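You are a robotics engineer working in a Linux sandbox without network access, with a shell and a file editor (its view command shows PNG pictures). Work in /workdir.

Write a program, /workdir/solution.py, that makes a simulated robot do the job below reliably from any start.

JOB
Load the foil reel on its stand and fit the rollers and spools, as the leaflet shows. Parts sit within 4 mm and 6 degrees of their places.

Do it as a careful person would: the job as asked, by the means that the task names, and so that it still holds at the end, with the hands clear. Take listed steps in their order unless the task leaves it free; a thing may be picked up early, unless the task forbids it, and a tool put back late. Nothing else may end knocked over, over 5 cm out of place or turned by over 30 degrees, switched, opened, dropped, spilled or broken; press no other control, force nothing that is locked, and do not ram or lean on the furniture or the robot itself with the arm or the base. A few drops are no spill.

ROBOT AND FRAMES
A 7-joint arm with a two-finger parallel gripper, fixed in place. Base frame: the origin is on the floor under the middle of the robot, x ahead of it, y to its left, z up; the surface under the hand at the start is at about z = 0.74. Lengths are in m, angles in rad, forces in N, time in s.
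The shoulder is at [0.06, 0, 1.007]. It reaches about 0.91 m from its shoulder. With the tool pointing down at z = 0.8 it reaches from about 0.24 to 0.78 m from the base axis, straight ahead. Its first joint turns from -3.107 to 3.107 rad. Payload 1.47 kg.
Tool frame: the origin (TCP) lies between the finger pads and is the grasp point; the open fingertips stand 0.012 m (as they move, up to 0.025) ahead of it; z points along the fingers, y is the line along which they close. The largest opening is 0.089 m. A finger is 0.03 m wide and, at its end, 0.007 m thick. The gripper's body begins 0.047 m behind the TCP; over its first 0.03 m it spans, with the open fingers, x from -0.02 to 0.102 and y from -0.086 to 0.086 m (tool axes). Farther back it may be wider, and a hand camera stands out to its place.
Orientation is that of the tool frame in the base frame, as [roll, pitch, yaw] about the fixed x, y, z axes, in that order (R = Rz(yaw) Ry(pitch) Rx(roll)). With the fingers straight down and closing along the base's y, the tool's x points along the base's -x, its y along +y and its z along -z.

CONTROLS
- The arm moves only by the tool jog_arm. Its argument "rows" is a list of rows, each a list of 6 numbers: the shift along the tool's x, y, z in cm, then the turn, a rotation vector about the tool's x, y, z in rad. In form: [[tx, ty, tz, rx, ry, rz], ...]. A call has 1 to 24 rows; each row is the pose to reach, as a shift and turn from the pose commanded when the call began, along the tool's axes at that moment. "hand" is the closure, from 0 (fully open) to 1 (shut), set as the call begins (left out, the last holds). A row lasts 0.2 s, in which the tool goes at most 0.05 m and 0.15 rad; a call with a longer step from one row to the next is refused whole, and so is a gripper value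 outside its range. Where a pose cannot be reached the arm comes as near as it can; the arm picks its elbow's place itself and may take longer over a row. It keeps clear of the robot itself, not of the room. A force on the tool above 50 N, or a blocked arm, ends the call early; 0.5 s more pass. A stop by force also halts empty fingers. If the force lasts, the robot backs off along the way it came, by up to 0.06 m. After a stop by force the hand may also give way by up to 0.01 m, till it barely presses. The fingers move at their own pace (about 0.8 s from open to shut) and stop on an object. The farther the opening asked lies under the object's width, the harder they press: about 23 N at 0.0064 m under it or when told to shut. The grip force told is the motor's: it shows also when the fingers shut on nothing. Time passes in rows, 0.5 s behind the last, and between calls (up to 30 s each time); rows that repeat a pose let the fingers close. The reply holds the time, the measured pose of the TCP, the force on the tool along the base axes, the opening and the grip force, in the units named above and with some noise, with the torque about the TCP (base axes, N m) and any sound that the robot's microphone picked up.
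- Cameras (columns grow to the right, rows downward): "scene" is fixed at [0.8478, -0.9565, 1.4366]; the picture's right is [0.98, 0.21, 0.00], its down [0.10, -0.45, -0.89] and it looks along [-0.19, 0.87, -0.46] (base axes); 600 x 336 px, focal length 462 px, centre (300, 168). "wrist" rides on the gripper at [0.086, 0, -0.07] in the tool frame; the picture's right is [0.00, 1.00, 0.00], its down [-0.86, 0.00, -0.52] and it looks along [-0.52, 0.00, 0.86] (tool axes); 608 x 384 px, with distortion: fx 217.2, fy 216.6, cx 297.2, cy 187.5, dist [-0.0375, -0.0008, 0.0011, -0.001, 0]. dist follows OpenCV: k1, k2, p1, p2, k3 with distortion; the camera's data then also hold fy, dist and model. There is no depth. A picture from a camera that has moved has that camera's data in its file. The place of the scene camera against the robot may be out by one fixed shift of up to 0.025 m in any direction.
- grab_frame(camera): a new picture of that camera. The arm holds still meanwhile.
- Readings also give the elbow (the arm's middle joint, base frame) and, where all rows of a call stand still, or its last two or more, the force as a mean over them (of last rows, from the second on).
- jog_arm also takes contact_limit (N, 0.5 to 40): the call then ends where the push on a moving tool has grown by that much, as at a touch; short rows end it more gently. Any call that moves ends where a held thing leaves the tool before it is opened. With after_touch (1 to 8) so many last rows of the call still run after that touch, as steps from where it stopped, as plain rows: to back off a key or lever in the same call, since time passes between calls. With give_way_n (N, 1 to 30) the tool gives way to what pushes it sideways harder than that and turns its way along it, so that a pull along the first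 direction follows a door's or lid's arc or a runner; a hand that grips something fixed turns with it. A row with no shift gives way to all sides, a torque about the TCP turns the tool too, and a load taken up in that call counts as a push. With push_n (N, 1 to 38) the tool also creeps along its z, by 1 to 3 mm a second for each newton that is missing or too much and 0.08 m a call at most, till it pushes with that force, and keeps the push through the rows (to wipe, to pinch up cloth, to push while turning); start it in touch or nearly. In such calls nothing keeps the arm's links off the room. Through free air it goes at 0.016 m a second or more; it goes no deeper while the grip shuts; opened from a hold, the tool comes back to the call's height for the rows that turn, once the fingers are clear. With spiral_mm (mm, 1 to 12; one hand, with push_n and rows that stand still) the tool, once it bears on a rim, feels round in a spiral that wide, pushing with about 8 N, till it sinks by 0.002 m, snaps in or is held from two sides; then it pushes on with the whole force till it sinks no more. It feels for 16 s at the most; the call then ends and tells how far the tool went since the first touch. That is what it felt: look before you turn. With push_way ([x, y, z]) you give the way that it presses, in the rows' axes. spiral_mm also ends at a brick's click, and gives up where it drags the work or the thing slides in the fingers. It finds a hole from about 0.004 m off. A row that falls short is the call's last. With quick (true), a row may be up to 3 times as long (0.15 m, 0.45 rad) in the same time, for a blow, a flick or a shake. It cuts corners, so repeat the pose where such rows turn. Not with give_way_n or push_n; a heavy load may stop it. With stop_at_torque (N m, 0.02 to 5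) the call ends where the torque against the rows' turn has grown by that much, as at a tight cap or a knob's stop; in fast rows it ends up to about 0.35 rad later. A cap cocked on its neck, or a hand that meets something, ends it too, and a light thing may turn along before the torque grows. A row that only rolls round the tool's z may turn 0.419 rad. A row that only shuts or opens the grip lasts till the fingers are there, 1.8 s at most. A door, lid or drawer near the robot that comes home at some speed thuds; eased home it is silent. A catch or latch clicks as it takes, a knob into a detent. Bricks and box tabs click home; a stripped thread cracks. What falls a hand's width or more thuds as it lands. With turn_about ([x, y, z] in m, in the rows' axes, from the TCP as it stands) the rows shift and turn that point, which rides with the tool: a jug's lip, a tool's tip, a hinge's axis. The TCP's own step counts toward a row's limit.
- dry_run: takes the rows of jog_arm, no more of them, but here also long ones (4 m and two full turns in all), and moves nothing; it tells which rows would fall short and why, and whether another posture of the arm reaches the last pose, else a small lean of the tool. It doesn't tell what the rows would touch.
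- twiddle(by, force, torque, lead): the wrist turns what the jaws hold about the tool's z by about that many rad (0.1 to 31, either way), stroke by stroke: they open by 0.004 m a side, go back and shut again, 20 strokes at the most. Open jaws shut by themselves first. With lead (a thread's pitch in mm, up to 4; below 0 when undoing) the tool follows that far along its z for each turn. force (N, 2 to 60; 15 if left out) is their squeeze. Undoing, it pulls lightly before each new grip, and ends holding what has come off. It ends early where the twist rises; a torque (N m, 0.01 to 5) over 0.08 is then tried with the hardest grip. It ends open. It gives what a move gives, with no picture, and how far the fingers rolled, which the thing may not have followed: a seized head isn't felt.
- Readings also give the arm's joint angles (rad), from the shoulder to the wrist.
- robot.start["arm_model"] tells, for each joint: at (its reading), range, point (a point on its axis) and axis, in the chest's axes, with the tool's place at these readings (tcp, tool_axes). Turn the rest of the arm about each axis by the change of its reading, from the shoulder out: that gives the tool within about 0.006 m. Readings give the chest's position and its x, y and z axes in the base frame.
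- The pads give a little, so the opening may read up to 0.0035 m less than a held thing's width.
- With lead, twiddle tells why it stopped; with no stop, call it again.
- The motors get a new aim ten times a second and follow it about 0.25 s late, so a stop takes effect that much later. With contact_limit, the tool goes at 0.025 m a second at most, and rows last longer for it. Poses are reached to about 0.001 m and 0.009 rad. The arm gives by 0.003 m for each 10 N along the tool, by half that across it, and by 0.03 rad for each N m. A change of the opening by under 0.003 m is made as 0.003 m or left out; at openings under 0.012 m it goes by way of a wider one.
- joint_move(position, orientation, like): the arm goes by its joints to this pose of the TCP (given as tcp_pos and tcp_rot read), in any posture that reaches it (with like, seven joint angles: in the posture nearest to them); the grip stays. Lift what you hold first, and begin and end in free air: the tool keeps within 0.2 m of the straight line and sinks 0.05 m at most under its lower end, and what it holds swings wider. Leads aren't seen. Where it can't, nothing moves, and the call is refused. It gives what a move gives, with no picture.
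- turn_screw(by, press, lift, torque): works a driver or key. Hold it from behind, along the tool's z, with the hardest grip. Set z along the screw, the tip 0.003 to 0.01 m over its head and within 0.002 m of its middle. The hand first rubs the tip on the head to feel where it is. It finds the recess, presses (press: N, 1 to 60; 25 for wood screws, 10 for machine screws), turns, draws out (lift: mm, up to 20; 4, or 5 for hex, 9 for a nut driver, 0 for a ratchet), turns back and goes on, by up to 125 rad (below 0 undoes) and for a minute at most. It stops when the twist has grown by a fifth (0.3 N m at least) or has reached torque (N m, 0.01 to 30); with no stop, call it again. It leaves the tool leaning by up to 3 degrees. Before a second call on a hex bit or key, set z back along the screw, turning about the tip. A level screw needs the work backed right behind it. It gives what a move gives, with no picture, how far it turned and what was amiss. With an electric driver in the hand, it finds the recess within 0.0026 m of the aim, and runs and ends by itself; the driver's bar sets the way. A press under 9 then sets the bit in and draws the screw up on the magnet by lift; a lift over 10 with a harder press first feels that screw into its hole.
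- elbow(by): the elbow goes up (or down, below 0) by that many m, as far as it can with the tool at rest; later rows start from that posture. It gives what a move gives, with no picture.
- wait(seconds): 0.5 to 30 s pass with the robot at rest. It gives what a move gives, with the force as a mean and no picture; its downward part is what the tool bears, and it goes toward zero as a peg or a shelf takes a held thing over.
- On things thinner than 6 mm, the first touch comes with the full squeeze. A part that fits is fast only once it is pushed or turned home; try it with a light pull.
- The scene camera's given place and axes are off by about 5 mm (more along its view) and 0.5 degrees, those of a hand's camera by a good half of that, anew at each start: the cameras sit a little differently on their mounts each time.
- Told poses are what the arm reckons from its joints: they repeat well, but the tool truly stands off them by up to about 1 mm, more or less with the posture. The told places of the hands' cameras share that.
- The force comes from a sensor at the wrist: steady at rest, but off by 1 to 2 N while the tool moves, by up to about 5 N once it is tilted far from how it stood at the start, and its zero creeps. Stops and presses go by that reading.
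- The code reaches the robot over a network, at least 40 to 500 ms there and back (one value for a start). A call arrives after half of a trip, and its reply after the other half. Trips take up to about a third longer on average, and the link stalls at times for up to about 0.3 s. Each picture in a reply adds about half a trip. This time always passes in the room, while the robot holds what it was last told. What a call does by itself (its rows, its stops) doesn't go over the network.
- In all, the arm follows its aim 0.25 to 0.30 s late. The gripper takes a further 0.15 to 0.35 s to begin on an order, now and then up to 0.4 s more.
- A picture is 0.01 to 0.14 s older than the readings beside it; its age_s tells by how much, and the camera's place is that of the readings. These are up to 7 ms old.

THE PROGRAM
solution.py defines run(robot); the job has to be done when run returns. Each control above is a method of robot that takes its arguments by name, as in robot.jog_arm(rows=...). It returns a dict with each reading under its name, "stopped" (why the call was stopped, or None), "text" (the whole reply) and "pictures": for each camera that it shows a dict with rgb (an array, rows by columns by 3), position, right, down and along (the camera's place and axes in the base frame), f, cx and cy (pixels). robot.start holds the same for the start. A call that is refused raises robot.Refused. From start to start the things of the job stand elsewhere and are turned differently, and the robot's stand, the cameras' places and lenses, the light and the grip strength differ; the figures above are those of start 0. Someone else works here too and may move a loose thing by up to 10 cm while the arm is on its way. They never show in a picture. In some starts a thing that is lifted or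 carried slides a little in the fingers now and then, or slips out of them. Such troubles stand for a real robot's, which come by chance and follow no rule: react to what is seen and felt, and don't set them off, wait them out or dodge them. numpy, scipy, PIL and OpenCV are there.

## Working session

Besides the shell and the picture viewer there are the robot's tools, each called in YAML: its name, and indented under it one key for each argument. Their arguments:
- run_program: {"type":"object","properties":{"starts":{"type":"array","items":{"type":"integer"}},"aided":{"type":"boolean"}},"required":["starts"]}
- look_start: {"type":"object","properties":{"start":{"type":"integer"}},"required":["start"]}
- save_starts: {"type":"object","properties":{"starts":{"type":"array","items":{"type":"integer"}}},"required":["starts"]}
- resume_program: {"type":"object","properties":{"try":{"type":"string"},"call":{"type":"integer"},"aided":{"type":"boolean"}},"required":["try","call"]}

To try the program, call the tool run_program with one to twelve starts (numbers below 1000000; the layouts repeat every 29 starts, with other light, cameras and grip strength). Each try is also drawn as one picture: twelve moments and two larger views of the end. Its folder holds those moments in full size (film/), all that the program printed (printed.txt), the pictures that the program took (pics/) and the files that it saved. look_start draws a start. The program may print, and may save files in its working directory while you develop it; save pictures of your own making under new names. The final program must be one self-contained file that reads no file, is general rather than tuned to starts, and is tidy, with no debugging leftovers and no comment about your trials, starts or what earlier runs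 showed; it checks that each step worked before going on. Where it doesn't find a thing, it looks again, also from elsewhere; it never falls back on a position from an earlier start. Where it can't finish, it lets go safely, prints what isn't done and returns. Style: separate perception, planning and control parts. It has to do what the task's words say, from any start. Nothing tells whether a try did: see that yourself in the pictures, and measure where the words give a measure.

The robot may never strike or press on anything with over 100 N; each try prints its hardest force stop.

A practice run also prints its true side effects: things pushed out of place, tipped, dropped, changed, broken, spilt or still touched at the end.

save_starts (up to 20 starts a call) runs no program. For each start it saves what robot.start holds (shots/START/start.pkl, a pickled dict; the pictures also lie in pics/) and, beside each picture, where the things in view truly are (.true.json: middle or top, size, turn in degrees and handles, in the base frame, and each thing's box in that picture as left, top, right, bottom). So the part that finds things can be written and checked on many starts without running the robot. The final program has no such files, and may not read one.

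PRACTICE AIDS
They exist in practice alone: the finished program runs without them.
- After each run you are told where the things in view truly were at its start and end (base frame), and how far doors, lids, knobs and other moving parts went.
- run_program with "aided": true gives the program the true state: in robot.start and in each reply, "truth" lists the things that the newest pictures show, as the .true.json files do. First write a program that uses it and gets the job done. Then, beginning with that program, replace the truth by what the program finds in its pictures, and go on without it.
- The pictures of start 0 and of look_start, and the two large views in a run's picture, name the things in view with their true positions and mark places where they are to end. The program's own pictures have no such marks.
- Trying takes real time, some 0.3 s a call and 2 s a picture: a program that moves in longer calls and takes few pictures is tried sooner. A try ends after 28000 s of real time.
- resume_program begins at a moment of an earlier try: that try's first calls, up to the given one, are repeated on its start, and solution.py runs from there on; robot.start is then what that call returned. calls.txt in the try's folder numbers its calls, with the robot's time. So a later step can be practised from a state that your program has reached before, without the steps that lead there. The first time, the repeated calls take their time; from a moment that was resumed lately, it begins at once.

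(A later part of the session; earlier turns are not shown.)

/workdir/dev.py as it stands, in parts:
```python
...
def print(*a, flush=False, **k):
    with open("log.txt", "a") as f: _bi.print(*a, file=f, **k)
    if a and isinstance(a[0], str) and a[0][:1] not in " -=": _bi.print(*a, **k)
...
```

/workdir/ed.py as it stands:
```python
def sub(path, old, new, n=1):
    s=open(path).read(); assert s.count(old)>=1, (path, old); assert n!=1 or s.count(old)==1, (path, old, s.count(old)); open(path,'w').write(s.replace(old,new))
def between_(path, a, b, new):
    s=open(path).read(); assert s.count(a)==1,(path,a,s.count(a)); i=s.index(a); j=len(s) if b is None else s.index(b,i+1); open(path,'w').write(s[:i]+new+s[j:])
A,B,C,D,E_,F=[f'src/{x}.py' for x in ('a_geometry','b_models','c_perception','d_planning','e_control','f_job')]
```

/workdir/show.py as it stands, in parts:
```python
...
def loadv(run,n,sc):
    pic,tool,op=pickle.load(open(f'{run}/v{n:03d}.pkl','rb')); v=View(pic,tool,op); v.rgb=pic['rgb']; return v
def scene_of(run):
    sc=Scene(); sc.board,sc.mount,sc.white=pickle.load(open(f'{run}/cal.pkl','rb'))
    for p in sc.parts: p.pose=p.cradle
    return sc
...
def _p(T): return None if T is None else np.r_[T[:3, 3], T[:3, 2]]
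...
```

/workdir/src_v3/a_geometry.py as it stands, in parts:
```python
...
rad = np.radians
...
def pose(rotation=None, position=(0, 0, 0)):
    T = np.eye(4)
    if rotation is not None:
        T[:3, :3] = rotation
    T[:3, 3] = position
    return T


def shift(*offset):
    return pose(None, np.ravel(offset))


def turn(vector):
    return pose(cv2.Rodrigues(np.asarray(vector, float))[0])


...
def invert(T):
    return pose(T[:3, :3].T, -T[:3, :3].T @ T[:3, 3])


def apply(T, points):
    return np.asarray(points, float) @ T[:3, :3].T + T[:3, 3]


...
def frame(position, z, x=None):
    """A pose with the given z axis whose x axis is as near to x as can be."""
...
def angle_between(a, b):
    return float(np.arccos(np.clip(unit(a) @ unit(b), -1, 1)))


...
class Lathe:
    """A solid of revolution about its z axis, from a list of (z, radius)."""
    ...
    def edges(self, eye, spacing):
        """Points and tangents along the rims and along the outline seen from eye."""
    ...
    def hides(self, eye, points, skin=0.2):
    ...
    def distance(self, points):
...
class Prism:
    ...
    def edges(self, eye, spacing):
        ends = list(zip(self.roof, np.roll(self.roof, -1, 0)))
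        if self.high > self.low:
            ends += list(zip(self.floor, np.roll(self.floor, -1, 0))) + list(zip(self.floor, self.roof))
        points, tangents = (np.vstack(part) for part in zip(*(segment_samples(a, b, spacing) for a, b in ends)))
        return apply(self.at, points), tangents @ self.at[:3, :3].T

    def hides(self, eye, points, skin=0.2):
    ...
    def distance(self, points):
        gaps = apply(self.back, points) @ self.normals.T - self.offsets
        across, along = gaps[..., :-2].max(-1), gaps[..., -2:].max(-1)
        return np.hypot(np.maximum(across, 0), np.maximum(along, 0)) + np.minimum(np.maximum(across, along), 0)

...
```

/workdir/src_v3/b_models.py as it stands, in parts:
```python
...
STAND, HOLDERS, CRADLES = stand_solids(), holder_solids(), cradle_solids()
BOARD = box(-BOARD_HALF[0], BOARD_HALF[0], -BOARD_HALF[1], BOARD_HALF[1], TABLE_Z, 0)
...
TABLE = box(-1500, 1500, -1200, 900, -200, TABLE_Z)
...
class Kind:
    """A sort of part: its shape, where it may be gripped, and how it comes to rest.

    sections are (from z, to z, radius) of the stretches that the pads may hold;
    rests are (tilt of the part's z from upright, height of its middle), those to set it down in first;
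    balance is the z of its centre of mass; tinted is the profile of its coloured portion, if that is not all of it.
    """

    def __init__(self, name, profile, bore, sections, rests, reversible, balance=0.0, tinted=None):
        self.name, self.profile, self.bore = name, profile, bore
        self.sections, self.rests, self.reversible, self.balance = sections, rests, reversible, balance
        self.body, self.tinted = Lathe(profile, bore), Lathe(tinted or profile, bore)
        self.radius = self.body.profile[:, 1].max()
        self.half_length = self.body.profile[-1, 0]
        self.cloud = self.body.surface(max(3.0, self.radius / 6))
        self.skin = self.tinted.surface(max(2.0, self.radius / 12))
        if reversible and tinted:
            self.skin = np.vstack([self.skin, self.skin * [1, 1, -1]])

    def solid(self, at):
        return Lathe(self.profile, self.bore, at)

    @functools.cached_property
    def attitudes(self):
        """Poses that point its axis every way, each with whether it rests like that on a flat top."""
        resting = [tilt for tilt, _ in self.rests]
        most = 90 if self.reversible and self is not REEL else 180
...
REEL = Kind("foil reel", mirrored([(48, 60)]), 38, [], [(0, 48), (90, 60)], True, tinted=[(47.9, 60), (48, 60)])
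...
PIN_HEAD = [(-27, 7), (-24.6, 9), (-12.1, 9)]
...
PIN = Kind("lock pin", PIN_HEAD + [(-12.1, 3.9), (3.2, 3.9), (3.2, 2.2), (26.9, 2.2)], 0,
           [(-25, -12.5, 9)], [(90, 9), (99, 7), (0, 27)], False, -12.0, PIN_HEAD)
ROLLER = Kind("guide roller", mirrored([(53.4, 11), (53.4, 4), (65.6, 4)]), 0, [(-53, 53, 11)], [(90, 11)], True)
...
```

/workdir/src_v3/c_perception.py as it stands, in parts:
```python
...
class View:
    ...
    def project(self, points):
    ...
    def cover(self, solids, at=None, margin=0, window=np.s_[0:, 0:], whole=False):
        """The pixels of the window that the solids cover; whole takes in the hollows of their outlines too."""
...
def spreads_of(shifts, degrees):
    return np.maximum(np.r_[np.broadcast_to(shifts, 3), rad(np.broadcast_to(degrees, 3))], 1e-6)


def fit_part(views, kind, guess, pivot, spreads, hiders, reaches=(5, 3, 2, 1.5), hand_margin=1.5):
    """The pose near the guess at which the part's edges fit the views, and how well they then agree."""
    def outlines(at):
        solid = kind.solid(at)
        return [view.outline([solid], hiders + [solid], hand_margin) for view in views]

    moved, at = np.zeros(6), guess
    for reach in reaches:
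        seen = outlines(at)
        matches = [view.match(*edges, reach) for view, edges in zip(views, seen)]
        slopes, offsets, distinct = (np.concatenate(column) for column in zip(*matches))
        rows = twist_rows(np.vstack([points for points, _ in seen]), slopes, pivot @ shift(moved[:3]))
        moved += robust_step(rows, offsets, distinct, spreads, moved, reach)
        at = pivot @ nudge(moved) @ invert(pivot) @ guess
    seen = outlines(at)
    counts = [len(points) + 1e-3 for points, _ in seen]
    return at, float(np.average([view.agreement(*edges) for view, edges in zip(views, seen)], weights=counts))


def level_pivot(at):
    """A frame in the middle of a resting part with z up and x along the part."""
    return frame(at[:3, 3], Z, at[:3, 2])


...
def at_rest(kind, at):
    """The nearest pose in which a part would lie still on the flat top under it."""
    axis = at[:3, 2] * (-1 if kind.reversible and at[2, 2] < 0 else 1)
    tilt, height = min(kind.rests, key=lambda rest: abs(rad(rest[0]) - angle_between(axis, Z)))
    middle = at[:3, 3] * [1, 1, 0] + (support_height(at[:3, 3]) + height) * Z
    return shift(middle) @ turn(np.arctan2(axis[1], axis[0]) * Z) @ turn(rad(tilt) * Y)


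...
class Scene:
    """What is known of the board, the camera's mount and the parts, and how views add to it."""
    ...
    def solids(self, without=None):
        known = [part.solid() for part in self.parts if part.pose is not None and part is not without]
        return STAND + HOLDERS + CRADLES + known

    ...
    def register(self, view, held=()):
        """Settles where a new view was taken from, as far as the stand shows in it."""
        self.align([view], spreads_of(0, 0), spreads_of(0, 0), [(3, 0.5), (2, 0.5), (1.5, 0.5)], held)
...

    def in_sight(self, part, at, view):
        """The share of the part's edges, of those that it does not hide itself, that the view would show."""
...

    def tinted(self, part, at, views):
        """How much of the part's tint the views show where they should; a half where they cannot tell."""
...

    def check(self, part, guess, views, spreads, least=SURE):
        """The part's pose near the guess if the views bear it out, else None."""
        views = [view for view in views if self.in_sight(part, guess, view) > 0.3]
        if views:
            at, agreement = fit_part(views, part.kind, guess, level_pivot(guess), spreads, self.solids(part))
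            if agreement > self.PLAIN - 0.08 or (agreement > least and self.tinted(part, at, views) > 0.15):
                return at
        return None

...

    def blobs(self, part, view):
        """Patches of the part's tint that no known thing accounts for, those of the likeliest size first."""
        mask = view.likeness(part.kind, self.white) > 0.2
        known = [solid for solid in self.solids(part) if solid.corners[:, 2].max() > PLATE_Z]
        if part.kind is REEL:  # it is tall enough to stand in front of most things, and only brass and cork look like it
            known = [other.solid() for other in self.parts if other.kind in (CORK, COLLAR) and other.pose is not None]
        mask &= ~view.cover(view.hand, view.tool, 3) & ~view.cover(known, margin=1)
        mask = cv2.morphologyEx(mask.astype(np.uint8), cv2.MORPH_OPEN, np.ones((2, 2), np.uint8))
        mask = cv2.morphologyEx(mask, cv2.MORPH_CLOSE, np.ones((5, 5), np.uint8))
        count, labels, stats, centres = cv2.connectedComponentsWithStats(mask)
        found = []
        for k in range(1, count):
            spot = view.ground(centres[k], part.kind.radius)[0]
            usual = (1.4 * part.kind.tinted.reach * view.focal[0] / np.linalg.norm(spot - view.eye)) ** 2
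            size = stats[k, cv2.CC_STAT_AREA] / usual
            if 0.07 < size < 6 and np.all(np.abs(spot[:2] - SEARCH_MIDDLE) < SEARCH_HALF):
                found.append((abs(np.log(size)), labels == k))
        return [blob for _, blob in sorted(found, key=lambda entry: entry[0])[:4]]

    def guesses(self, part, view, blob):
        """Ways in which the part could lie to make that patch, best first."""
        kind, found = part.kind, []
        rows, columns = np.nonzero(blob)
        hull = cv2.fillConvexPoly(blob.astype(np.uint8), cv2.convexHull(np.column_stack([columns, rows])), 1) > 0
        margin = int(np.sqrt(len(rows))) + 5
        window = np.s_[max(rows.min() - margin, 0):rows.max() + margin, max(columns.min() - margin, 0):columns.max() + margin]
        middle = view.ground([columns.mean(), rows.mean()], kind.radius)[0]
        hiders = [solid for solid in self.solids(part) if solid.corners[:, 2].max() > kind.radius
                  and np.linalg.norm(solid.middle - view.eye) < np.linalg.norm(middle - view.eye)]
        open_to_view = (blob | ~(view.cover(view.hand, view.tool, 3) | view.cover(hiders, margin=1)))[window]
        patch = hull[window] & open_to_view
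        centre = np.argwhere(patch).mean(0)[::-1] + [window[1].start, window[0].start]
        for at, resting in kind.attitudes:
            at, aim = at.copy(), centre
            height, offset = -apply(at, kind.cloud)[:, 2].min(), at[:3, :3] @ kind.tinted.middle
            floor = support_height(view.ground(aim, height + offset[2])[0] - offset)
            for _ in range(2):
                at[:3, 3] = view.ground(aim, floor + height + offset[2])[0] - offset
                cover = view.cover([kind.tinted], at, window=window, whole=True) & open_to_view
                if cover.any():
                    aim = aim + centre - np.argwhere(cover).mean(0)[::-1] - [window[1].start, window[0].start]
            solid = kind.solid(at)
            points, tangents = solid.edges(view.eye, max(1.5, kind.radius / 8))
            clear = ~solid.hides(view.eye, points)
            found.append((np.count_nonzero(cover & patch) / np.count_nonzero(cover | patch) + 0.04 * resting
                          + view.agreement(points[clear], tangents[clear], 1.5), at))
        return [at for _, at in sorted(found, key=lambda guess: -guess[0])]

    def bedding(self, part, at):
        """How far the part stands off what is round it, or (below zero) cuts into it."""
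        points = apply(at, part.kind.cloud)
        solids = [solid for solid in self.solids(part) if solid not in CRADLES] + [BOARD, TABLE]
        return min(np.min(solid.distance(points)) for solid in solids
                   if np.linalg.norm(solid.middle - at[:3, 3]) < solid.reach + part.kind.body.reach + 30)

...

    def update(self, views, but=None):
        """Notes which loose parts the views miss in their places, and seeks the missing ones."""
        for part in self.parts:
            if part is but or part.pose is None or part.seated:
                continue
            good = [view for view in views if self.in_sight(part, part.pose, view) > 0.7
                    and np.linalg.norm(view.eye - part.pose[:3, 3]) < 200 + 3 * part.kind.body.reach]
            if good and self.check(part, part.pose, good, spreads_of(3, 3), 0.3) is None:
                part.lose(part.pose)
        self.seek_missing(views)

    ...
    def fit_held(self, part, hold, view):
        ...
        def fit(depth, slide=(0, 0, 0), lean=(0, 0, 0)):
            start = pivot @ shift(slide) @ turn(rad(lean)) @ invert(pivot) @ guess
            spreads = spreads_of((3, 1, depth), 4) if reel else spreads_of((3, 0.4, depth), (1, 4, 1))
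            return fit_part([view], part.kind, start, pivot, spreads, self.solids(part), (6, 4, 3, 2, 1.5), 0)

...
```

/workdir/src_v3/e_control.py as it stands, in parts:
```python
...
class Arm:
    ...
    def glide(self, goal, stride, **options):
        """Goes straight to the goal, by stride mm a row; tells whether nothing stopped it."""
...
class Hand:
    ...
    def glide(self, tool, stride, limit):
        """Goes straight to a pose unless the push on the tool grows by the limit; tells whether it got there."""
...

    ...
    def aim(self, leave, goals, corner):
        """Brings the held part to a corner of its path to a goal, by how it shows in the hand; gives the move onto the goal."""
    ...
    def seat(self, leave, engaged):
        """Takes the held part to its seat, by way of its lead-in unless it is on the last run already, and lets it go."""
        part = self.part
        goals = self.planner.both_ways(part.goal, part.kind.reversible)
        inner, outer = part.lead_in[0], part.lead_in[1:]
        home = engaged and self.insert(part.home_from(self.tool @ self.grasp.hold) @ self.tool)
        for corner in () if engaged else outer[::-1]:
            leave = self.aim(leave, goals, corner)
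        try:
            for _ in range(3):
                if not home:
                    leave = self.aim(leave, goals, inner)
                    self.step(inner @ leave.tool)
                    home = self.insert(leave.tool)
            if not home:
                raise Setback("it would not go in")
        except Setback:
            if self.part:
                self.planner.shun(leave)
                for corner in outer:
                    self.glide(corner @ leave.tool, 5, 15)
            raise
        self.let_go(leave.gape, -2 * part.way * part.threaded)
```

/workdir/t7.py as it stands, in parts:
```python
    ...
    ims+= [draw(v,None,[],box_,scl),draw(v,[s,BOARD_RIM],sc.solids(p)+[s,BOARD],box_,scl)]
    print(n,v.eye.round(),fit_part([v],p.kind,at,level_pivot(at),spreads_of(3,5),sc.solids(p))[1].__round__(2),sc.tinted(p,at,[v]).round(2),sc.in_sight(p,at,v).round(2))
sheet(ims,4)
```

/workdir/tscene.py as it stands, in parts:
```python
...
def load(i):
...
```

```bash
cd /workdir && grep -v register runs/019_start111/log.txt | awk '/: edge spool/{f=1} f' | cut -c1-190 | grep -v "trace\|insert" | head -120; grep "search\|check" runs/019_start111/log.txt | head -14 | cut -c1-170
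```

```text
-- call 303 t=658: edge spool
  view 44 t=663
    check edge spool at=[471.49  23.95   0.87   1.     0.09   0.01] d=[-0.78  0.24 -0.03] agree=0.73
== edge spool 0.9s NONE
== edge spool 2.9s G3.5 [-8.    0.   20.05  0.58  0.57  0.58] take z[ 0.55  0.46 -0.7 ] x[0.53 0.46 0.71] c1.2 leave z[-0.41  0.58 -0.71] x[-0.41  0.58  0.71] c0.4
    opening 45.3 -> 45.2 F=0.0
  view 45 t=674
    check edge spool at=[472.15  24.15   0.79   1.     0.09   0.03] d=[ 0.66  0.2  -0.08] agree=0.65
    check edge spool at=[472.18  24.18   0.53   1.     0.09   0.04] d=[ 0.04  0.03 -0.26] agree=0.65
    opening 0.0 -> 23.9 F=26.8
    opening 45.3 -> 45.5 F=0.0
edge spool: the fingers did not close on it.
-- call 318 t=687: edge spool
  view 46 t=693
    check edge spool at=None d=None agree=0.33
    search edge spool at=[475.06  26.56  -1.72   0.83   0.55   0.01] t=0.5
  view 47 t=698
    check edge spool at=[474.95  26.23  -1.7    0.83   0.55   0.01] d=[-0.11 -0.33  0.02] agree=0.75
== edge spool 0.5s NONE
== edge spool 0.7s NONE
edge spool: no grasp reaches it.
-- call 324 t=698: edge spool
  view 48 t=703
  view 49 t=707
    search edge spool at=[474.59  24.95   0.9    0.83   0.56   0.  ] t=0.51
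  view 50 t=712
    check edge spool at=[474.97  24.51   0.89   0.84   0.55   0.01] d=[ 0.39 -0.44 -0.01] agree=0.71
== edge spool 0.4s NONE
== edge spool 1.2s G3.5 [-8.    0.   20.05  0.41  0.57  0.71] take z[ 0.33  0.81 -0.49] x[0.18 0.46 0.87] c2.0 leave z[-0.5   0.71 -0.5 ] x[-0.29  0.41  0.87] c0.4
    opening 45.3 -> 45.5 F=0.0
  view 51 t=724
    check edge spool at=[474.93  24.72   0.92   0.83   0.55   0.01] d=[-0.04  0.2   0.03] agree=0.7
    check edge spool at=[474.87  25.12  -0.15   0.84   0.55   0.01] d=[-0.06  0.4  -1.06] agree=0.73
    opening 0.0 -> 35.6 F=26.6
    gripped opening=35.6 force=[0.  0.9 1.1] q=[-0.09  1.5  -0.06  0.53  1.4   0.47 -1.59]
    STOP stopped in row 10: the held thing left the tool; the commanded pose is [0.1, 1.0, 1.0]
    opening 42.3 -> 42.9 F=0.0
edge spool: it slipped out of the fingers.
-- call 349 t=746: edge spool
  view 52 t=749
  view 53 t=752
    search edge spool at=[318.57  23.52  12.9   -0.06  -1.    -0.  ] t=0.49
  view 54 t=757
    check edge spool at=[317.92  23.67  12.93  -0.04  -1.    -0.02] d=[-0.64  0.16  0.03] agree=0.64
== edge spool 0.6s G2.7 [-7.    0.   22.36  0.97  0.   -0.26] take z[ 0.01  0.28 -0.96] x[-0.04 -0.96 -0.28] c0.4 leave z[-0.74  0.62 -0.26] x[-0.2   0.17  0.97] c1.2
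    opening 41.8 -> 42.9 F=0.0
  view 55 t=766
    check edge spool at=[318.64  23.64  12.96  -0.06  -1.    -0.01] d=[ 0.72 -0.04  0.03] agree=0.69
    check edge spool at=[318.34  23.84  12.4   -0.05  -1.    -0.01] d=[-0.3   0.21 -0.56] agree=0.65
    opening 0.0 -> 23.9 F=27.3
    gripped opening=23.9 force=[-0.1  0.8  0.9] q=[ 0.04  1.12 -0.02  0.91  0.26  0.92  2.29]
  view 56 t=797
    fit_held firm=0.59 loose=0.69 slide=[-0.75 -0.03  3.53]
    held d=[-0.38 -0.2   0.05 -0.05  3.9  -0.17] agree=0.69 t=0.05
    STOP stopped in row 7: the force on the tool changed by as much as was aske [0.0, 1.0, 1.4]
    STOP stopped in row 6: the force on the tool changed by as much as was aske [-0.3, 1.4, 2.0]
    opening 34.8 -> 35.1 F=0.1
  view 57 t=830
    check edge spool at=[-89.62 -95.09  26.7    0.    -0.     1.  ] d=[-0.42  0.45 -1.54] agree=0.74
    confirm errors=[-0.3   0.49  0.28] seated=True
-- call 394 t=830: edge spool
== edge spool 0.5s NONE
== edge spool 0.6s NONE
edge spool: no grasp reaches it.
-- call 394 t=830: edge spool
  view 58 t=841
    search edge spool at=None t=1.06
  view 59 t=846
  view 60 t=849
    search edge spool at=[-16.18 -97.02  29.33  -0.77  -0.1    0.63] t=2.83
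  view 61 t=857
    check edge spool at=None d=None agree=0.23
    search edge spool at=[ 610.15 -125.73    3.41   -0.87   -0.35    0.35] t=2.56
  view 62 t=869
    check edge spool at=None d=None agree=0.0
    search edge spool at=None t=0.93
  view 63 t=874
    search edge spool at=None t=0.94
  view 64 t=878
  view 65 t=882
    search edge spool at=[151.99 125.7   15.     0.    -0.     1.  ] t=0.85
  view 66 t=888
    check edge spool at=[151.67 125.68  14.91  -0.01  -0.     1.  ] d=[-0.32 -0.01 -0.09] agree=0.73
== edge spool 0.5s G1.8 [-7.    0.   14.86  0.26  0.   -0.97] take z[ 0.23  0.13 -0.96] x[0.85 0.46 0.27] c0.4 leave z[ 0.17 -0.2  -0.97] x[ 0.62 -0.74  0.26] c0.5
    opening 41.8 -> 42.1 F=0.0
  view 67 t=896
    check edge spool at=[151.8  126.04  14.93  -0.    -0.     1.  ] d=[0.13 0.36 0.02] agree=0.72
    check edge spool at=[151.69 125.99  14.59  -0.01  -0.01   1.  ] d=[-0.11 -0.05 -0.34] agree=0.74
    opening 0.0 -> 24.4 F=26.7
    gripped opening=24.4 force=[-0.3  0.9  1.4] q=[ 0.36  1.15  0.03  0.85 -0.24  0.93  0.78]
    STOP stopped in row 6: the held thing left the tool; the commanded pose is  [-0.2, 1.1, 1.2]
    opening 29.8 -> 29.9 F=0.2
edge spool: it slipped out of the fingers.
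-- call 438 t=920: edge spool
  view 68 t=922
  view 69 t=926
    search edge spool at=[ 82.63 -30.71  24.9    0.86  -0.5    0.  ] t=0.55
  view 70 t=930
    check edge spool at=[ 82.5  -31.75  24.9    0.86  -0.5   -0.01] d=[-0.13 -1.05 -0.  ] agree=0.72
== edge spool 0.4s G2.0 [-7.    0.   18.36  0.97  0.   -0.26] take z[-0.32 -0.01 -0.95] x[ 0.81 -0.52 -0.26] c1.2 leave z[-0.74  0.62 -0.26] x[-0.2   0.17  0.97] c1.0
    opening 41.8 -> 42.1 F=0.0
  view 71 t=934
    check edge spool at=[ 82.54 -30.77  24.85   0.86  -0.5   -0.01] d=[ 0.04  0.99 -0.04] agree=0.73
    check edge spool at=[ 82.45 -31.1   23.89   0.86  -0.5   -0.  ] d=[-0.09 -0.33 -0.97] agree=0.72
    opening 0.0 -> 25.2 F=27.1
    gripped opening=25.2 force=[-0.1  0.7  2.1] q=[0.21 0.74 0.01 1.47 0.29 1.13 1.4 ]
  view 72 t=965
    fit_held firm=0.59 loose=0.64 slide=[-0.27 -0.29  3.42]
    held d=[-0.22 -0.74 -0.11  0.12  1.04  0.42] agree=0.64 t=0.07
    opening 34.8 -> 34.8 F=0.0
  view 73 t=992
    check edge spool at=[ 26.87 -94.7   26.38  -0.     0.     1.  ] d=[-0.51  0.43 -1.4 ] agree=0.77
    confirm errors=[-0.62  0.38  0.03] seated=True
  view 74 t=1001
    swing [ 0.59  0.05  0.    2.13 -0.24  0.66 -2.1 ] [ 0.42  0.05  0.17  2.13 -0.25  0.66 -2.09] [ 0.36  0.01 -0.51 -0.09  0.05 -0.11]
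    swing [ 0.59  0.05  0.    2.13 -0.24  0.66 -2.1 ] [ 0.42  0.05  0.17  2.13 -0.25  0.66 -2.09] [ 0.46 -0.45 -0.19 -0.05  0.09  0.  ]
  view 75 t=1006
  view 76 t=1008
    check cork brake disc at=[-111.42   80.32   94.41    1.      0.01   -0.  ] d=[-1.3  -0.01 -0.47] agree=0.72
    check core cone at=[-71.    79.93  94.49   1.     0.     0.  ] d=[-0.29 -0.43 -0.23] agree=0.89
    check cork brake disc at=[-186.43 -101.87   29.92    1.     -0.01   -0.01] d=[-0.23 -0.07 -0.08] agree=0.75
    check core cone at=[-215.65   70.14   54.06    1.     -0.     -0.  ] d=[-0.15 -0.06  0.06] agree=0.78
    check foil reel at=[-345.3    67.75   60.24    1.     -0.      0.  ] d=[-0.7   0.95  0.24] agree=0.81
    check core cone at=[350.42 -85.16  54.05  -1.     0.    -0.  ] d=[-0.18 -0.16  0.05] agree=0.76
    check brass collar at=[255.07 -99.97  18.83   1.    -0.    -0.  ] d=[-0.03 -0.27 -0.17] agree=0.72
    check guide roller at=[-330.48  -54.28   10.79    1.     -0.      0.  ] d=[-0.18 -0.08 -0.21] agree=0.75
    check guide roller at=[-330.35 -119.33   10.7     1.      0.      0.  ] d=[-0.05 -0.03 -0.3 ] agree=0.82
    search lock pin at=[160.36 -25.08   9.     0.84  -0.54  -0.  ] t=0.78
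    search edge spool at=[472.27  23.72   0.9    1.     0.09   0.  ] t=1.47
    search edge spool at=[620.47 144.05  -1.85  -0.96  -0.17   0.22] t=9.05
    check core cone at=[-215.67   70.22   53.8     1.      0.     -0.  ] d=[-0.02  0.08 -0.26] agree=0.88
    check guide roller at=[-329.82  -54.48   10.95    1.      0.     -0.  ] d=[ 0.65 -0.2   0.16] agree=0.78
    check cork brake disc at=[-186.5  -102.23   30.02    1.     -0.     -0.  ] d=[-0.07 -0.36  0.1 ] agree=0.68
    check cork brake disc at=[-186.2  -101.77   29.96    1.      0.      0.01] d=[ 0.3   0.46 -0.06] agree=0.73
```

```bash
cd /workdir && export OMP_NUM_THREADS=1 OPENBLAS_NUM_THREADS=1 && python - <<'E'
from ed import *
sub(B,'''    balance is the z of its centre of mass; tinted is the profile of its coloured portion, if that is not all of it.
    """

    def __init__(self, name, profile, bore, sections, rests, reversible, balance=0.0, tinted=None):
        self.name, self.profile, self.bore = name, profile, bore
''','''    balance is the z of its centre of mass; tinted is the profile of its coloured portion, if that is not all of it;
    apparent is the profile that its edges show from some way off, if that is not the true one.
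    """

    def __init__(self, name, profile, bore, sections, rests, reversible, balance=0.0, tinted=None, apparent=None):
        self.name, self.profile, self.apparent, self.bore = name, profile, apparent or profile, bore
''')
sub(B,'''        return Lathe(self.profile, self.bore, at)

''','''        return Lathe(self.profile, self.bore, at)

    def image(self, at):
        return Lathe(self.apparent, self.bore, at)

''')
sub(B,'''           [(-25, -12.5, 9)], [(90, 9), (99, 7), (0, 27)], False, -12.0, PIN_HEAD)''',
'''           [(-25, -12.5, 9)], [(90, 9), (99, 7), (0, 27)], False, -12.0, PIN_HEAD,
           PIN_HEAD + [(-12.1, 2.15), (3.2, 2.15), (3.2, 1.2), (26.9, 1.2)])  # the bright streak along its polished shank''')
sub(C,'''def fit_part(views, kind, guess, pivot, spreads, hiders, reaches=(5, 3, 2, 1.5), hand_margin=1.5):
    """The pose near the guess at which the part's edges fit the views, and how well they then agree."""
    def outlines(at):
        solid = kind.solid(at)
''','''def fit_part(views, shape, guess, pivot, spreads, hiders, reaches=(5, 3, 2, 1.5), hand_margin=1.5):
    """The pose near the guess at which the edges of shape(pose) fit the views, and how well they then agree."""
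    def outlines(at):
        solid = shape(at)
''')
sub(C,"return fit_part([view], part.kind, start, pivot","return fit_part([view], part.kind.solid, start, pivot")
between_(C,"    def check(self, part, guess","    def blobs(",'''    def fit(self, part, guess, views, spreads, reaches=(5, 3, 2, 1.5)):
        """The pose near the guess that fits the views best, and how well they agree with it."""
        starts, head = [guess], shift(apply(guess, part.kind.tinted.middle))
        if part.kind is PIN:  # either edge of its thin shank may be taken for the other
            starts += [head @ turn(rad(degrees) * Z) @ invert(head) @ guess for degrees in (-8, -4, 4, 8)]
        fits = [fit_part(views, part.kind.image, start, level_pivot(start), spreads, self.solids(part) + [BOARD], reaches)
                for start in starts]
        at, agreement = max(fits, key=lambda fit: fit[1])
        return at, agreement + (0.1 * self.tinted(part, at, views) if part.kind is PIN else 0)

    def check(self, part, guess, views, spreads, least=SURE):
        """The part's pose near the guess if the views bear it out, else None."""
        views = [view for view in views if self.in_sight(part, guess, view) > 0.3]
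        if views:
            at, agreement = self.fit(part, guess, views, spreads)
            if agreement > self.PLAIN - 0.08 or (agreement > least and self.tinted(part, at, views) > 0.15):
                return at
        return None

    def close_check(self, part, view, others):
        """The part's pose if the close view shows it about where it is thought to be, refined by the other views."""
        at = self.check(part, part.pose, [view], spreads_of((4, 4, 0.4), (0.5, 2, 6)))
        if at is None:
            if part.kind is not PIN or self.tinted(part, part.pose, [view]) < 0.3:
                self.refuted.append(part.pose[:3, 3])
            return None
        both = self.check(part, at, others + [view], spreads_of((2, 2, 0.6), 2)) if others else None
        return at if both is None else both

    def on_its_way(self, part, views):
        """The part's pose if the views show it anywhere on the run to its seat, else None."""
        found, most = None, self.PLAIN - 0.12
        for before in np.arange(0, part.run - 10, 5):
            guess = shift(-before * part.way) @ part.seat
            seen = [view for view in views if self.in_sight(part, guess, view) > 0.3]
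            if seen and self.tinted(part, guess, seen) > 0.25:
                at, agreement = self.fit(part, guess, seen, spreads_of(3, 4))
                if agreement > most:
                    found, most = at, agreement
        return found

''')
sub(C,'''            solid = kind.solid(at)
            points, tangents = solid.edges(view.eye, max(1.5, kind.radius / 8))''','''            solid = kind.image(at)
            points, tangents = solid.edges(view.eye, max(1.5, kind.radius / 8))''')
between_(C,"    def bedding(self","    def update(self",'''    def gaps(self, part, at):
        """How far the part stands off each thing round it, or (below zero) cuts into it, nearest first."""
        points = apply(at, part.kind.cloud)
        near = [solid for solid in self.solids(part) + [BOARD, TABLE]
                if np.linalg.norm(solid.middle - at[:3, 3]) < solid.reach + part.kind.body.reach + 30]
        gaps = [solid.distance(points).min() for solid in near]
        return sorted(max(gap, 0) if solid in CRADLES else gap for solid, gap in zip(near, gaps)) + [np.inf]

    def settle(self, part, at, views, reaches):
        """The better of two fits near a pose, lying still on a flat top or propped between two things, and its merit."""
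        at, agreement = self.fit(part, at, views, spreads_of(4, 10), reaches)
        nearest, second = self.gaps(part, at)[:2]
        fits = [(at, agreement - min(0.05 + 0.02 * max(abs(nearest) - 3, 0) + 0.02 * max(second - 3, 0), 0.25))]
        rest = at_rest(part.kind, at)
        if abs(rest[2, 3] - at[2, 3]) < 9 and abs(rest[:3, 2] @ at[:3, 2]) > np.cos(rad(20)):
            sight = at[:3, 3] - views[0].eye
            rest[:2, 3] += sight[:2] * (rest[2, 3] - at[2, 3]) / min(sight[2], -30)
            rest, agreement = self.fit(part, rest, views, spreads_of((4, 4, 0), (0, 0, 6)))
            fits.append((rest, agreement + 0.05 * min(self.gaps(part, rest)[0] + 1.5, 0)))
        return max(fits, key=lambda fit: fit[1])

    def search(self, part, views):
        """The part's pose, wherever it shows in the views; None if it does not."""
        best, most = None, self.SURE + (0.18 if part.kind is REEL else 0.05)  # crinkled foil shows edges everywhere
        hiders = self.solids(part) + [BOARD]
        reaches = (12, 9, 6, 4, 3, 2, 1.5) if part.kind.body.reach > 50 else (6, 4, 3, 2, 1.5)
        for view in views:
            for blob in self.blobs(part, view):
                for guess in self.guesses(part, view, blob)[:6]:
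                    ray = frame(guess[:3, 3], guess[:3, 3] - view.eye)
                    at, agreement = fit_part([view], part.kind.image, guess, ray, spreads_of((8, 8, 3), 10), hiders, reaches)
                    if agreement < self.SURE - 0.15:
                        continue
                    seen = [other for other in views if other is view or self.in_sight(part, at, other) > 0.4]
                    at, merit = self.settle(part, at, seen, reaches)
                    merit += 0.03 * len(seen) - 0.15 * sum(np.linalg.norm(at[:3, 3] - spot) < 15 for spot in self.refuted)
                    if merit > most and self.tinted(part, at, [view]) > (0.45 if part.kind is REEL else 0.3):
                        best, most = at, merit
                    if most > self.PLAIN + 0.08 * (part.kind is PIN):
                        return best
        return best

''')
sub(E_,'''        for corner in () if engaged else outer[::-1]:
            leave = self.aim(leave, goals, corner)
        try:
''','''        for corner in () if engaged else outer:
            leave = self.aim(leave, goals, corner)
            self.glide(inner @ leave.tool, 5, 8)
        try:
''')
E
sed -i 's/fit_part(\[v\],p.kind,at/fit_part([v],p.kind.image,at/' t7.py
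cat > t9.py <<'E'
# search for pin and spools in the survey views of earlier runs
from show import *
from show import _p
import glob,re
for run in sorted(sum([glob.glob(a) for a in sys.argv[1:]],[])):
    start=int(run.split('start')[1]); st,ts,th=load(start%29)
    sc=scene_of(run)
    vs=[loadv(run,n,sc) for n in range(1,7)]
    for v in vs: sc.register(v)
    s=run[5:]
    for k in (5,8,9):
        p=sc.parts[k]; t=time.time(); p.pose=sc.search(p,vs[::-1]); t=time.time()-t
        T=[q.pose for q in ts.parts if q.kind is p.kind and q.pose is not None]
        if p.pose is None or not T: s+=f' | {_p(p.pose)}'; continue
        tr=min(T,key=lambda x:np.linalg.norm(x[:3,3]-p.pose[:3,3]))
        s+=f' | {(p.pose[:3,3]-tr[:3,3]).round(1)} {np.degrees(angle_between(p.pose[:3,2],tr[:3,2])):.0f}° {t:.0f}s'
    print(s,flush=True)
E
python t9.py 'runs/01[689]_*'
```

```text
016_start58 | [-0.3  0.3  0. ] 1° 4s | [ 0.6 -1.  -0. ] 0° 1s | [ 0.  -0.7 -0. ] 0° 1s
016_start60 | [ 0.8 -0.5 -0. ] 1° 2s | [0.1 0.1 0. ] 0° 2s | [0.3 0.2 0. ] 0° 2s
016_start62 | [ 0.5 -0.1 -0. ] 0° 2s | [ 1.2 -0.3  0. ] 0° 1s | [ 0.6 -0.4  0.9] 1° 1s
016_start65 | [2.3 0.8 0. ] 4° 27s | [ 0.1  0.3 -0. ] 0° 1s | [ 0.   0.5 -0. ] 0° 6s
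018_start87 | [-0.3  0.3 -0. ] 1° 5s | [ 2.2 -4.2 -1. ] 13° 1s | [-0.  -0.7 -0. ] 0° 1s
018_start89 | [0.2 0.2 0. ] 0° 2s | [ 0.1  0.1 -0. ] 0° 2s | [ 0.3  0.1 -0. ] 0° 2s
018_start91 | [ 0.7  0.3 -0. ] 1° 2s | [1.7 0.2 0.9] 1° 1s | [ 1.7  0.  -0. ] 0° 1s
019_start111 | [ 0.1  0.8 -0. ] 1° 3s | [ 0.9 -0.3  0.9] 1° 1s | [ 0.3  0.3 -0. ] 0° 11sTraceback (most recent call last):
  File "/workdir/t9.py", line 12, in <module>
    p=sc.parts[k]; t=time.time(); p.pose=sc.search(p,vs[::-1]); t=time.time()-t
                                         ~~~~~~~~~^^^^^^^^^^^^
  File "src/c_perception.py", line 470, in search
    at, merit = self.settle(part, at, seen, reaches)
                ~~~~~~~~~~~^^^^^^^^^^^^^^^^^^^^^^^^^
  File "src/c_perception.py", line 447, in settle
    nearest, second = self.gaps(part, at)[:2]
                      ~~~~~~~~~^^^^^^^^^^
  File "src/c_perception.py", line 441, in gaps
    gaps = [solid.distance(points).min() for solid in near]
            ^^^^^^^^^^^^^^^^^^^^^^^^^^
AttributeError: 'float' object has no attribute 'min'
```

```bash
cd /workdir && export OMP_NUM_THREADS=1 OPENBLAS_NUM_THREADS=1 && python - <<'E'
from ed import *
sub(C,"gaps = [solid.distance(points).min() for solid in near]","gaps = [np.min(solid.distance(points)) for solid in near]")
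between_(C,"        starts, head = [guess]","        return at, agreement + (0.1",'''        def fit_from(start):
            return fit_part(views, part.kind.image, start, level_pivot(start), spreads, self.solids(part) + [BOARD], reaches)

        at, agreement = fit_from(guess)
        if part.kind is PIN and agreement < self.PLAIN and self.tinted(part, at, views) > 0.3:
            head = shift(apply(at, PIN.tinted.middle))  # either edge of its thin shank may be taken for the other
            others = [fit_from(head @ turn(rad(degrees) * Z) @ invert(head) @ guess) for degrees in (-6, 6)]
            at, agreement = max(others + [(at, agreement)], key=lambda fit: fit[1])
''')
E
python t9.py 'runs/01[689]_*'
```

```text
016_start58 | [-0.3  0.3  0. ] 1° 4s | [ 0.6 -1.  -0. ] 0° 0s | [ 0.  -0.7 -0. ] 0° 1s
016_start60 | [ 1.4 -0.5 -0. ] 2° 1s | [0.1 0.1 0. ] 0° 2s | [0.3 0.2 0. ] 0° 2s
016_start62 | [ 0.5 -0.1 -0. ] 0° 3s | [ 1.2 -0.3  0. ] 0° 1s | [ 0.6 -0.4  0.9] 1° 1s
016_start65 | [1.5 0.8 0. ] 3° 22s | [ 0.1  0.3 -0. ] 0° 1s | [ 0.   0.5 -0. ] 0° 5s
018_start87 | [-0.3  0.3 -0. ] 1° 3s | [ 2.2 -4.2 -1. ] 13° 0s | [-0.  -0.7 -0. ] 0° 1s
018_start89 | [0.2 0.2 0. ] 0° 2s | [ 0.1  0.1 -0. ] 0° 2s | [ 0.3  0.1 -0. ] 0° 2s
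018_start91 | [ 0.6  0.3 -0. ] 1° 2s | [1.7 0.2 0.9] 1° 1s | [ 1.7  0.  -0. ] 0° 1s
019_start111 | [ 0.1  0.8 -0. ] 1° 2s | [ 0.9 -0.3  0.9] 1° 2s | [ 0.3  0.3 -0. ] 0° 12s
019_start114 | None | [ 0.4 -0.7  0. ] 0° 2s | [0.5 0.  0. ] 0° 6s
019_start115 | [ 0.6  1.  -1.1] 6° 8s | [0.5 0.2 0. ] 0° 2s | [ 1.1  0.6 -0. ] 0° 1s
019_start97 | [-0.   0.6  2.3] 5° 7s | [ 0.7 -0.2  0. ] 0° 1s | [ 0.6 -0.3  0. ] 0° 1s
```

```bash
cd /workdir && export OMP_NUM_THREADS=1 OPENBLAS_NUM_THREADS=1 && grep -n "lock pin" runs/019_start114/log.txt | cut -c1-170; python t7.py runs/019_start114 5 461.5 -94.7 -5 -0.2 -0.97 -0.16 5 6 ; grep -n "lock pin" runs/019_start114/printed.txt | head
```

```text
20:    search lock pin at=[457.67 -95.43   6.8   -0.26  -0.86   0.45] t=1.54
201:-- call 216 t=588: lock pin
204:    check lock pin at=[457.75 -95.64   6.76  -0.29  -0.84   0.46] d=[ 0.09 -0.2  -0.04] agree=0.46
205:== lock pin 1.6s NONE
206:== lock pin 40.9s G0.7 [-28.     0.    18.08   1.     0.     0.  ] take z[ 0.02 -0.48 -0.88] x[-0.29 -0.84  0.46] c0.3 leave z[-0. -0. -1.] x[ 0.71 -0.71  0.  ] c0.8
210:    check lock pin at=None d=None agree=0.34
211:lock pin: it is not where it was.
212:-- call 222 t=634: lock pin
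217:    search lock pin at=[461.56 -94.63  -7.9   -0.07  -0.98  -0.2 ] t=2.7
220:    check lock pin at=[462.47 -92.84  -7.93  -0.1   -0.98  -0.18] d=[ 0.91  1.8  -0.03] agree=0.57
221:== lock pin 0.8s G2.2 [-29.75   0.    22.5   -1.     0.     0.  ] take z[-0.16  0.2  -0.97] x[0.1  0.98 0.18] c1.4 leave z[-0.98  0.17 -0.  ] x[-0.  0.  1.] c0.6
225:    check lock pin at=[462.07 -95.1   -7.94  -0.06  -0.98  -0.18] d=[-0.41 -2.27 -0.01] agree=0.65
226:    check lock pin at=[462.18 -94.26  -7.14  -0.07  -0.98  -0.2 ] d=[0.12 0.85 0.79] agree=0.53
244:    check lock pin at=[ 63.59  80.42 105.06   0.     0.    -1.  ] d=[-0.42 -0.02 -0.3 ] agree=0.87
388:    check lock pin at=[ 64.17  80.36 105.59  -0.01   0.01  -1.  ] d=[ 0.58 -0.06  0.53] agree=0.73
398:    final lock pin errors=[0.59 0.34 0.92]
5 [211. -40. 249.] 0.21 0.21 0.65
6 [432.  49. 243.] 0.7 0.63 0.76
1:lock pin: it is not where it was.
```

View /workdir/v/a.png

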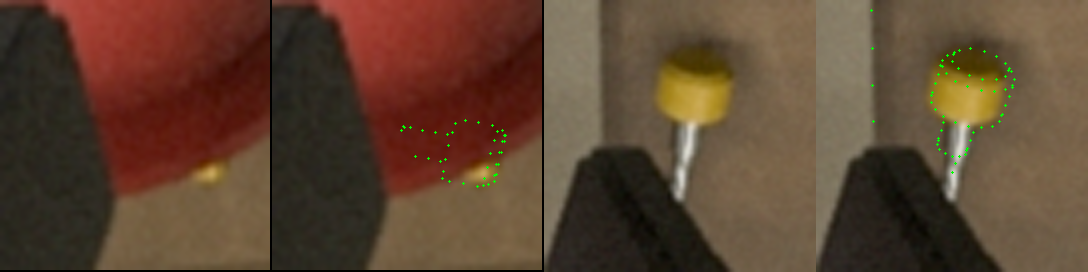

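```bash
cd /workdir && export OMP_NUM_THREADS=1 OPENBLAS_NUM_THREADS=1 && cat > t10.py <<'E'
# t10.py run part nseated views... : trace of the search
from show import *
from show import _p
run=sys.argv[1]; sc=scene_of(run); p=sc.parts[int(sys.argv[2])]
for q in sc.parts[:int(sys.argv[3])]: q.pose=q.seat
p.pose=None
vs=[sc.register(loadv(run,int(n),sc)) for n in sys.argv[4:]]
old=Scene.settle
def st(self,part,at,views,reaches):
    r=old(self,part,at,views,reaches); print('  settle',_p(at).round(2),'->',_p(r[0]).round(2),round(r[1],2),len(views),'tint',round(self.tinted(part,r[0],views),2)); return r
Scene.settle=st
og=Scene.guesses
def gs(self,part,view,blob):
    t=time.time(); r=og(self,part,view,blob); print('blob',blob.sum(),np.argwhere(blob).mean(0).round(),f'{time.time()-t:.1f}s',[_p(a).round(1).tolist() for a in r[:3]]); return r
Scene.guesses=gs
t=time.time(); print(_p(sc.search(p,vs)),time.time()-t)
E
python t10.py runs/019_start114 5 0 6 5 4 3 2 1; python t10.py runs/016_start65 5 0 6 5 4 3 2 1
```

```text
blob 210 [217. 425.] 0.6s [[461.9, -75.6, 15.9, -0.1, 0.2, 1.0], [460.4, -96.2, 8.1, -0.2, -0.8, 0.5], [463.8, -70.5, 14.9, 0.0, 0.5, 0.9]]
  settle [461.01 -76.9   16.18  -0.14   0.22   0.97] -> [460.03 -78.8   15.     0.     0.     1.  ] 0.33 2 tint 0.46
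  settle [459.41 -95.59   7.62  -0.22  -0.86   0.47] -> [457.23 -95.     7.42  -0.27  -0.85   0.45] 0.43 1 tint 0.73
  settle [463.99 -69.23  14.13   0.02   0.46   0.89] -> [462.83 -71.66   9.93  -0.06   0.45   0.89] 0.25 2 tint 0.7
  settle [460.44 -67.41  12.02  -0.22   0.63   0.75] -> [460.65 -68.92   9.02  -0.21   0.63   0.75] 0.15 2 tint 0.63
  settle [464.19 -96.47   7.36   0.04  -0.87   0.49] -> [460.12 -96.17   6.77  -0.15  -0.87   0.48] 0.31 1 tint 0.74
  settle [464.83 -67.53  12.08   0.13   0.7    0.7 ] -> [465.5  -66.88  14.27   0.24   0.61   0.76] 0.22 2 tint 0.48
None 2.0151851177215576
blob 176 [124. 162.] 0.7s [[162.5, 43.4, 9.0, -0.0, -1.0, 0.0], [163.3, 43.8, 7.0, -0.0, -1.0, -0.2], [165.8, 43.8, 9.0, 0.2, -1.0, 0.0]]
  settle [162.71  44.71   9.92   0.03  -1.     0.03] -> [163.56  44.83   9.     0.09  -1.    -0.  ] 0.64 4 tint 0.86
  settle [162.46  44.37   7.39   0.03  -1.    -0.07] -> [163.6   45.09   9.     0.09  -1.    -0.  ] 0.64 4 tint 0.84
  settle [164.56  45.    10.1    0.12  -0.99   0.04] -> [164.97  45.35   9.     0.12  -0.99  -0.  ] 0.65 4 tint 0.83
  settle [159.92  45.8    6.93  -0.11  -0.98  -0.17] -> [163.59  45.1    9.     0.09  -1.    -0.  ] 0.64 4 tint 0.84
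  settle [160.59  45.68   7.38  -0.11  -0.98  -0.15] -> [162.    44.63   9.    -0.    -1.    -0.  ] 0.64 4 tint 0.86
  settle [166.44  45.26  14.88   0.31  -0.88   0.36] -> [163.93  45.41   9.     0.11  -0.99   0.  ] 0.65 4 tint 0.84
blob 348 [ 13. 316.] 0.7s [[162.9, 46.3, 7.0, -0.0, -1.0, -0.2], [162.7, 46.7, 9.0, -0.0, -1.0, 0.0], [166.2, 46.6, 7.0, 0.2, -1.0, -0.2]]
  settle [161.73  45.82   7.59  -0.03  -0.96  -0.28] -> [160.8   45.1    7.     0.05  -0.99  -0.16] 0.61 4 tint 0.82
  settle [162.28  44.98   9.61   0.    -0.99  -0.1 ] -> [160.76  45.25   7.     0.06  -0.99  -0.16] 0.61 4 tint 0.81
  settle [165.42  46.26   6.91   0.2   -0.97  -0.12] -> [163.54  44.9    9.     0.08  -1.    -0.  ] 0.64 4 tint 0.85
  settle [160.47  46.     6.97  -0.09  -0.96  -0.25] -> [163.57  44.78   9.     0.08  -1.    -0.  ] 0.63 4 tint 0.86
  settle [165.53  45.72   8.49   0.2   -0.98  -0.08] -> [165.15  45.36   9.     0.13  -0.99  -0.  ] 0.63 4 tint 0.82
  settle [169.    55.98  26.21   0.22  -0.46   0.86] -> [169.93  55.22  26.51   0.25  -0.46   0.85] 0.11 4 tint 0.68
blob 74 [203. 350.] 0.6s [[166.6, 46.2, 7.0, -0.0, -1.0, -0.2], [169.3, 46.8, 7.0, 0.2, -1.0, -0.2], [172.0, 46.8, 9.0, 0.2, -1.0, 0.0]]
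  settle [165.97  44.77   5.27   0.1   -0.99  -0.06] -> [164.87  45.27   9.     0.    -1.    -0.  ] 0.63 4 tint 0.76
  settle [168.15  45.06   5.47   0.11  -0.99  -0.1 ] -> [164.86  45.23   9.     0.    -1.    -0.  ] 0.63 4 tint 0.76
  settle [170.7   46.37   6.1    0.22  -0.97  -0.06] -> [166.44  45.64   7.     0.11  -0.98  -0.16] 0.55 4 tint 0.77
  settle [167.73  44.46   7.69   0.09  -1.     0.  ] -> [164.82  45.28   9.     0.01  -1.    -0.  ] 0.63 4 tint 0.77
  settle [163.93  44.53   6.24  -0.12  -0.99   0.07] -> [164.87  45.24   9.     0.    -1.    -0.  ] 0.63 4 tint 0.76
  settle [148.5   66.07  14.72  -0.92   0.09   0.39] -> [150.41  65.15  13.76  -0.87  -0.01   0.49] 0.28 4 tint 0.58
blob 314 [ 98. 473.] 0.7s [[164.1, 43.8, 9.0, -0.0, -1.0, 0.0], [166.7, 44.7, 7.0, 0.2, -1.0, -0.2], [163.4, 44.3, 7.0, -0.0, -1.0, -0.2]]
  settle [165.07  45.45   8.94   0.1   -0.98  -0.14] -> [160.82  45.24   7.     0.06  -0.99  -0.16] 0.61 4 tint 0.83
  settle [166.86  45.41   7.34   0.14  -0.99  -0.1 ] -> [162.    44.52   9.     0.01  -1.    -0.  ] 0.63 4 tint 0.87
  settle [163.58  45.09   7.11   0.08  -0.99  -0.12] -> [163.56  44.8    9.     0.08  -1.    -0.  ] 0.64 4 tint 0.86
  settle [161.79  44.81   9.38   0.05  -1.    -0.08] -> [161.08  45.67   7.     0.11  -0.98  -0.16] 0.6 4 tint 0.79
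  settle [149.63  61.52  23.8   -0.7   -0.14   0.7 ] -> [148.47  61.71  25.84  -0.71  -0.15   0.69] 0.18 4 tint 0.71
  settle [149.66  66.19  23.64  -0.7    0.08   0.71] -> [147.89  66.5   25.06  -0.68   0.06   0.73] 0.21 4 tint 0.77
[163.93  45.41   9.     0.11  -0.99   0.  ] 18.149035215377808
```

```bash
cd /workdir && export OMP_NUM_THREADS=1 OPENBLAS_NUM_THREADS=1 && python - <<'E'
from ed import *
sub(C,'''        """Ways in which the part could lie to make that patch, best first."""''','''        """The likeliest ways in which the part could lie to make that patch: flat on a top, then propped up."""''')
sub(C,'''        open_to_view = (blob | ~(view.cover(view.hand, view.tool, 3) | view.cover(hiders, margin=1)))[window]
''','''        hidden = ~blob & (view.cover(view.hand, view.tool, 3) | view.cover(hiders, margin=1))
        open_to_view = ~hidden[window]
''')
sub(C,'''            clear = ~solid.hides(view.eye, points)
            found.append((np.count_nonzero(cover & patch) / np.count_nonzero(cover | patch) + 0.04 * resting
                          + view.agreement(points[clear], tangents[clear], 1.5), at))
        return [at for _, at in sorted(found, key=lambda guess: -guess[0])]
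''','''            u, v = np.clip(view.project(points), 0, view.size - 1).astype(int).T
            clear = ~solid.hides(view.eye, points) & ~hidden[v, u]
            found.append((np.count_nonzero(cover & patch) / np.count_nonzero(cover | patch)
                          + view.agreement(points[clear], tangents[clear], 1.5), resting, at))
        found.sort(key=lambda guess: -guess[0])
        return [at for _, resting, at in found if resting][:4] + [at for _, resting, at in found if not resting][:3]
''')
sub(C,"for guess in self.guesses(part, view, blob)[:6]:","for guess in self.guesses(part, view, blob):")
sub(C,'''                    if most > self.PLAIN + 0.08 * (part.kind is PIN):
                        return best
''','''                    if most > self.PLAIN + 0.08 * (part.kind is PIN):
                        return best
            if most > self.PLAIN:
                break
''')
E
python t10.py runs/019_start114 5 0 6 5 4 3 2 1; python t9.py 'runs/01[689]_*'; for v in 33 34 "35 36" "37 38" 39 40; do python t10.py runs/019_start97 5 5 $v | tail -1; done
```

```text
blob 210 [217. 425.] 0.6s [[461.2, -99.2, -3.0, -0.2, -1.0, 0.0], [464.4, -99.4, -3.0, -0.0, -1.0, 0.0], [464.2, -98.5, -5.0, -0.0, -1.0, -0.2]]
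  settle [461.17 -99.39  -3.25  -0.11  -0.99  -0.02] -> [459.55 -94.53  -3.    -0.21  -0.98   0.  ] 0.65 1 tint 0.69
  settle [ 463.55 -100.09   -2.74   -0.04   -1.      0.01] -> [ 458.55 -100.34   -3.     -0.23   -0.97    0.  ] 0.48 1 tint 0.65
  settle [462.69 -97.2   -6.18  -0.07  -0.98  -0.2 ] -> [460.34 -93.53  -5.    -0.16  -0.97  -0.16] 0.76 1 tint 0.66
[460.34 -93.53  -5.    -0.16  -0.97  -0.16] 1.173513412475586
016_start58 | [-0.3  0.3  0. ] 1° 2s | [ 0.5 -0.9 -0. ] 0° 0s | [ 0.  -0.7 -0. ] 0° 0s
016_start60 | [ 1.4 -0.5 -0. ] 2° 1s | [0.1 0.1 0. ] 0° 2s | [0.3 0.2 0. ] 0° 2s
016_start62 | [ 0.5 -0.1 -0. ] 0° 1s | [ 1.2 -0.3  0. ] 0° 0s | [ 0.6 -0.4  0.9] 1° 0s
016_start65 | [1.5 0.8 0. ] 3° 4s | [ 0.1  0.3 -0. ] 0° 1s | [ 0.   0.5 -0. ] 0° 4s
018_start87 | [-0.3  0.3 -0. ] 1° 1s | [ 0.5 -1.  -0. ] 0° 0s | [-0.  -0.7 -0. ] 0° 0s
018_start89 | [0.2 0.2 0. ] 0° 1s | [ 0.1  0.1 -0. ] 0° 1s | [ 0.3  0.1 -0. ] 0° 2s
018_start91 | [ 0.6  0.3 -0. ] 1° 1s | [1.1 0.2 0.9] 0° 0s | [ 1.7  0.1 -0. ] 0° 1s
019_start111 | [ 0.1  0.8 -0. ] 1° 7s | [ 0.9 -0.3  0.9] 1° 2s | [ 0.3  0.3 -0. ] 0° 13s
019_start114 | [-1.2  1.2  0. ] 162° 1s | [ 0.4 -0.7  0. ] 0° 3s | [0.5 0.  0. ] 0° 6s
019_start115 | [ 0.6  1.  -1.1] 6° 4s | [0.6 0.3 0. ] 0° 2s | [ 1.1  0.6 -0. ] 0° 2s
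019_start97 | [-0.   0.6  2.3] 5° 6s | [ 0.6 -0.2  0. ] 0° 1s | [ 0.6 -0.3  0. ] 0° 1s
[441.05  -0.29   3.26  -0.59   0.73   0.34] 1.816270112991333
[449.82 -38.76  -3.    -0.33  -0.94  -0.  ] 1.6439969539642334
[439.43  -2.58   9.    -0.53   0.85   0.  ] 3.5497496128082275
[443.86  -7.85  11.27  -0.41   0.44   0.8 ] 1.345885992050171
[446.13   2.1   -5.35  -0.43   0.9    0.02] 2.1222031116485596
[438.77  -1.99   9.    -0.52   0.85   0.  ] 1.338444709777832
```

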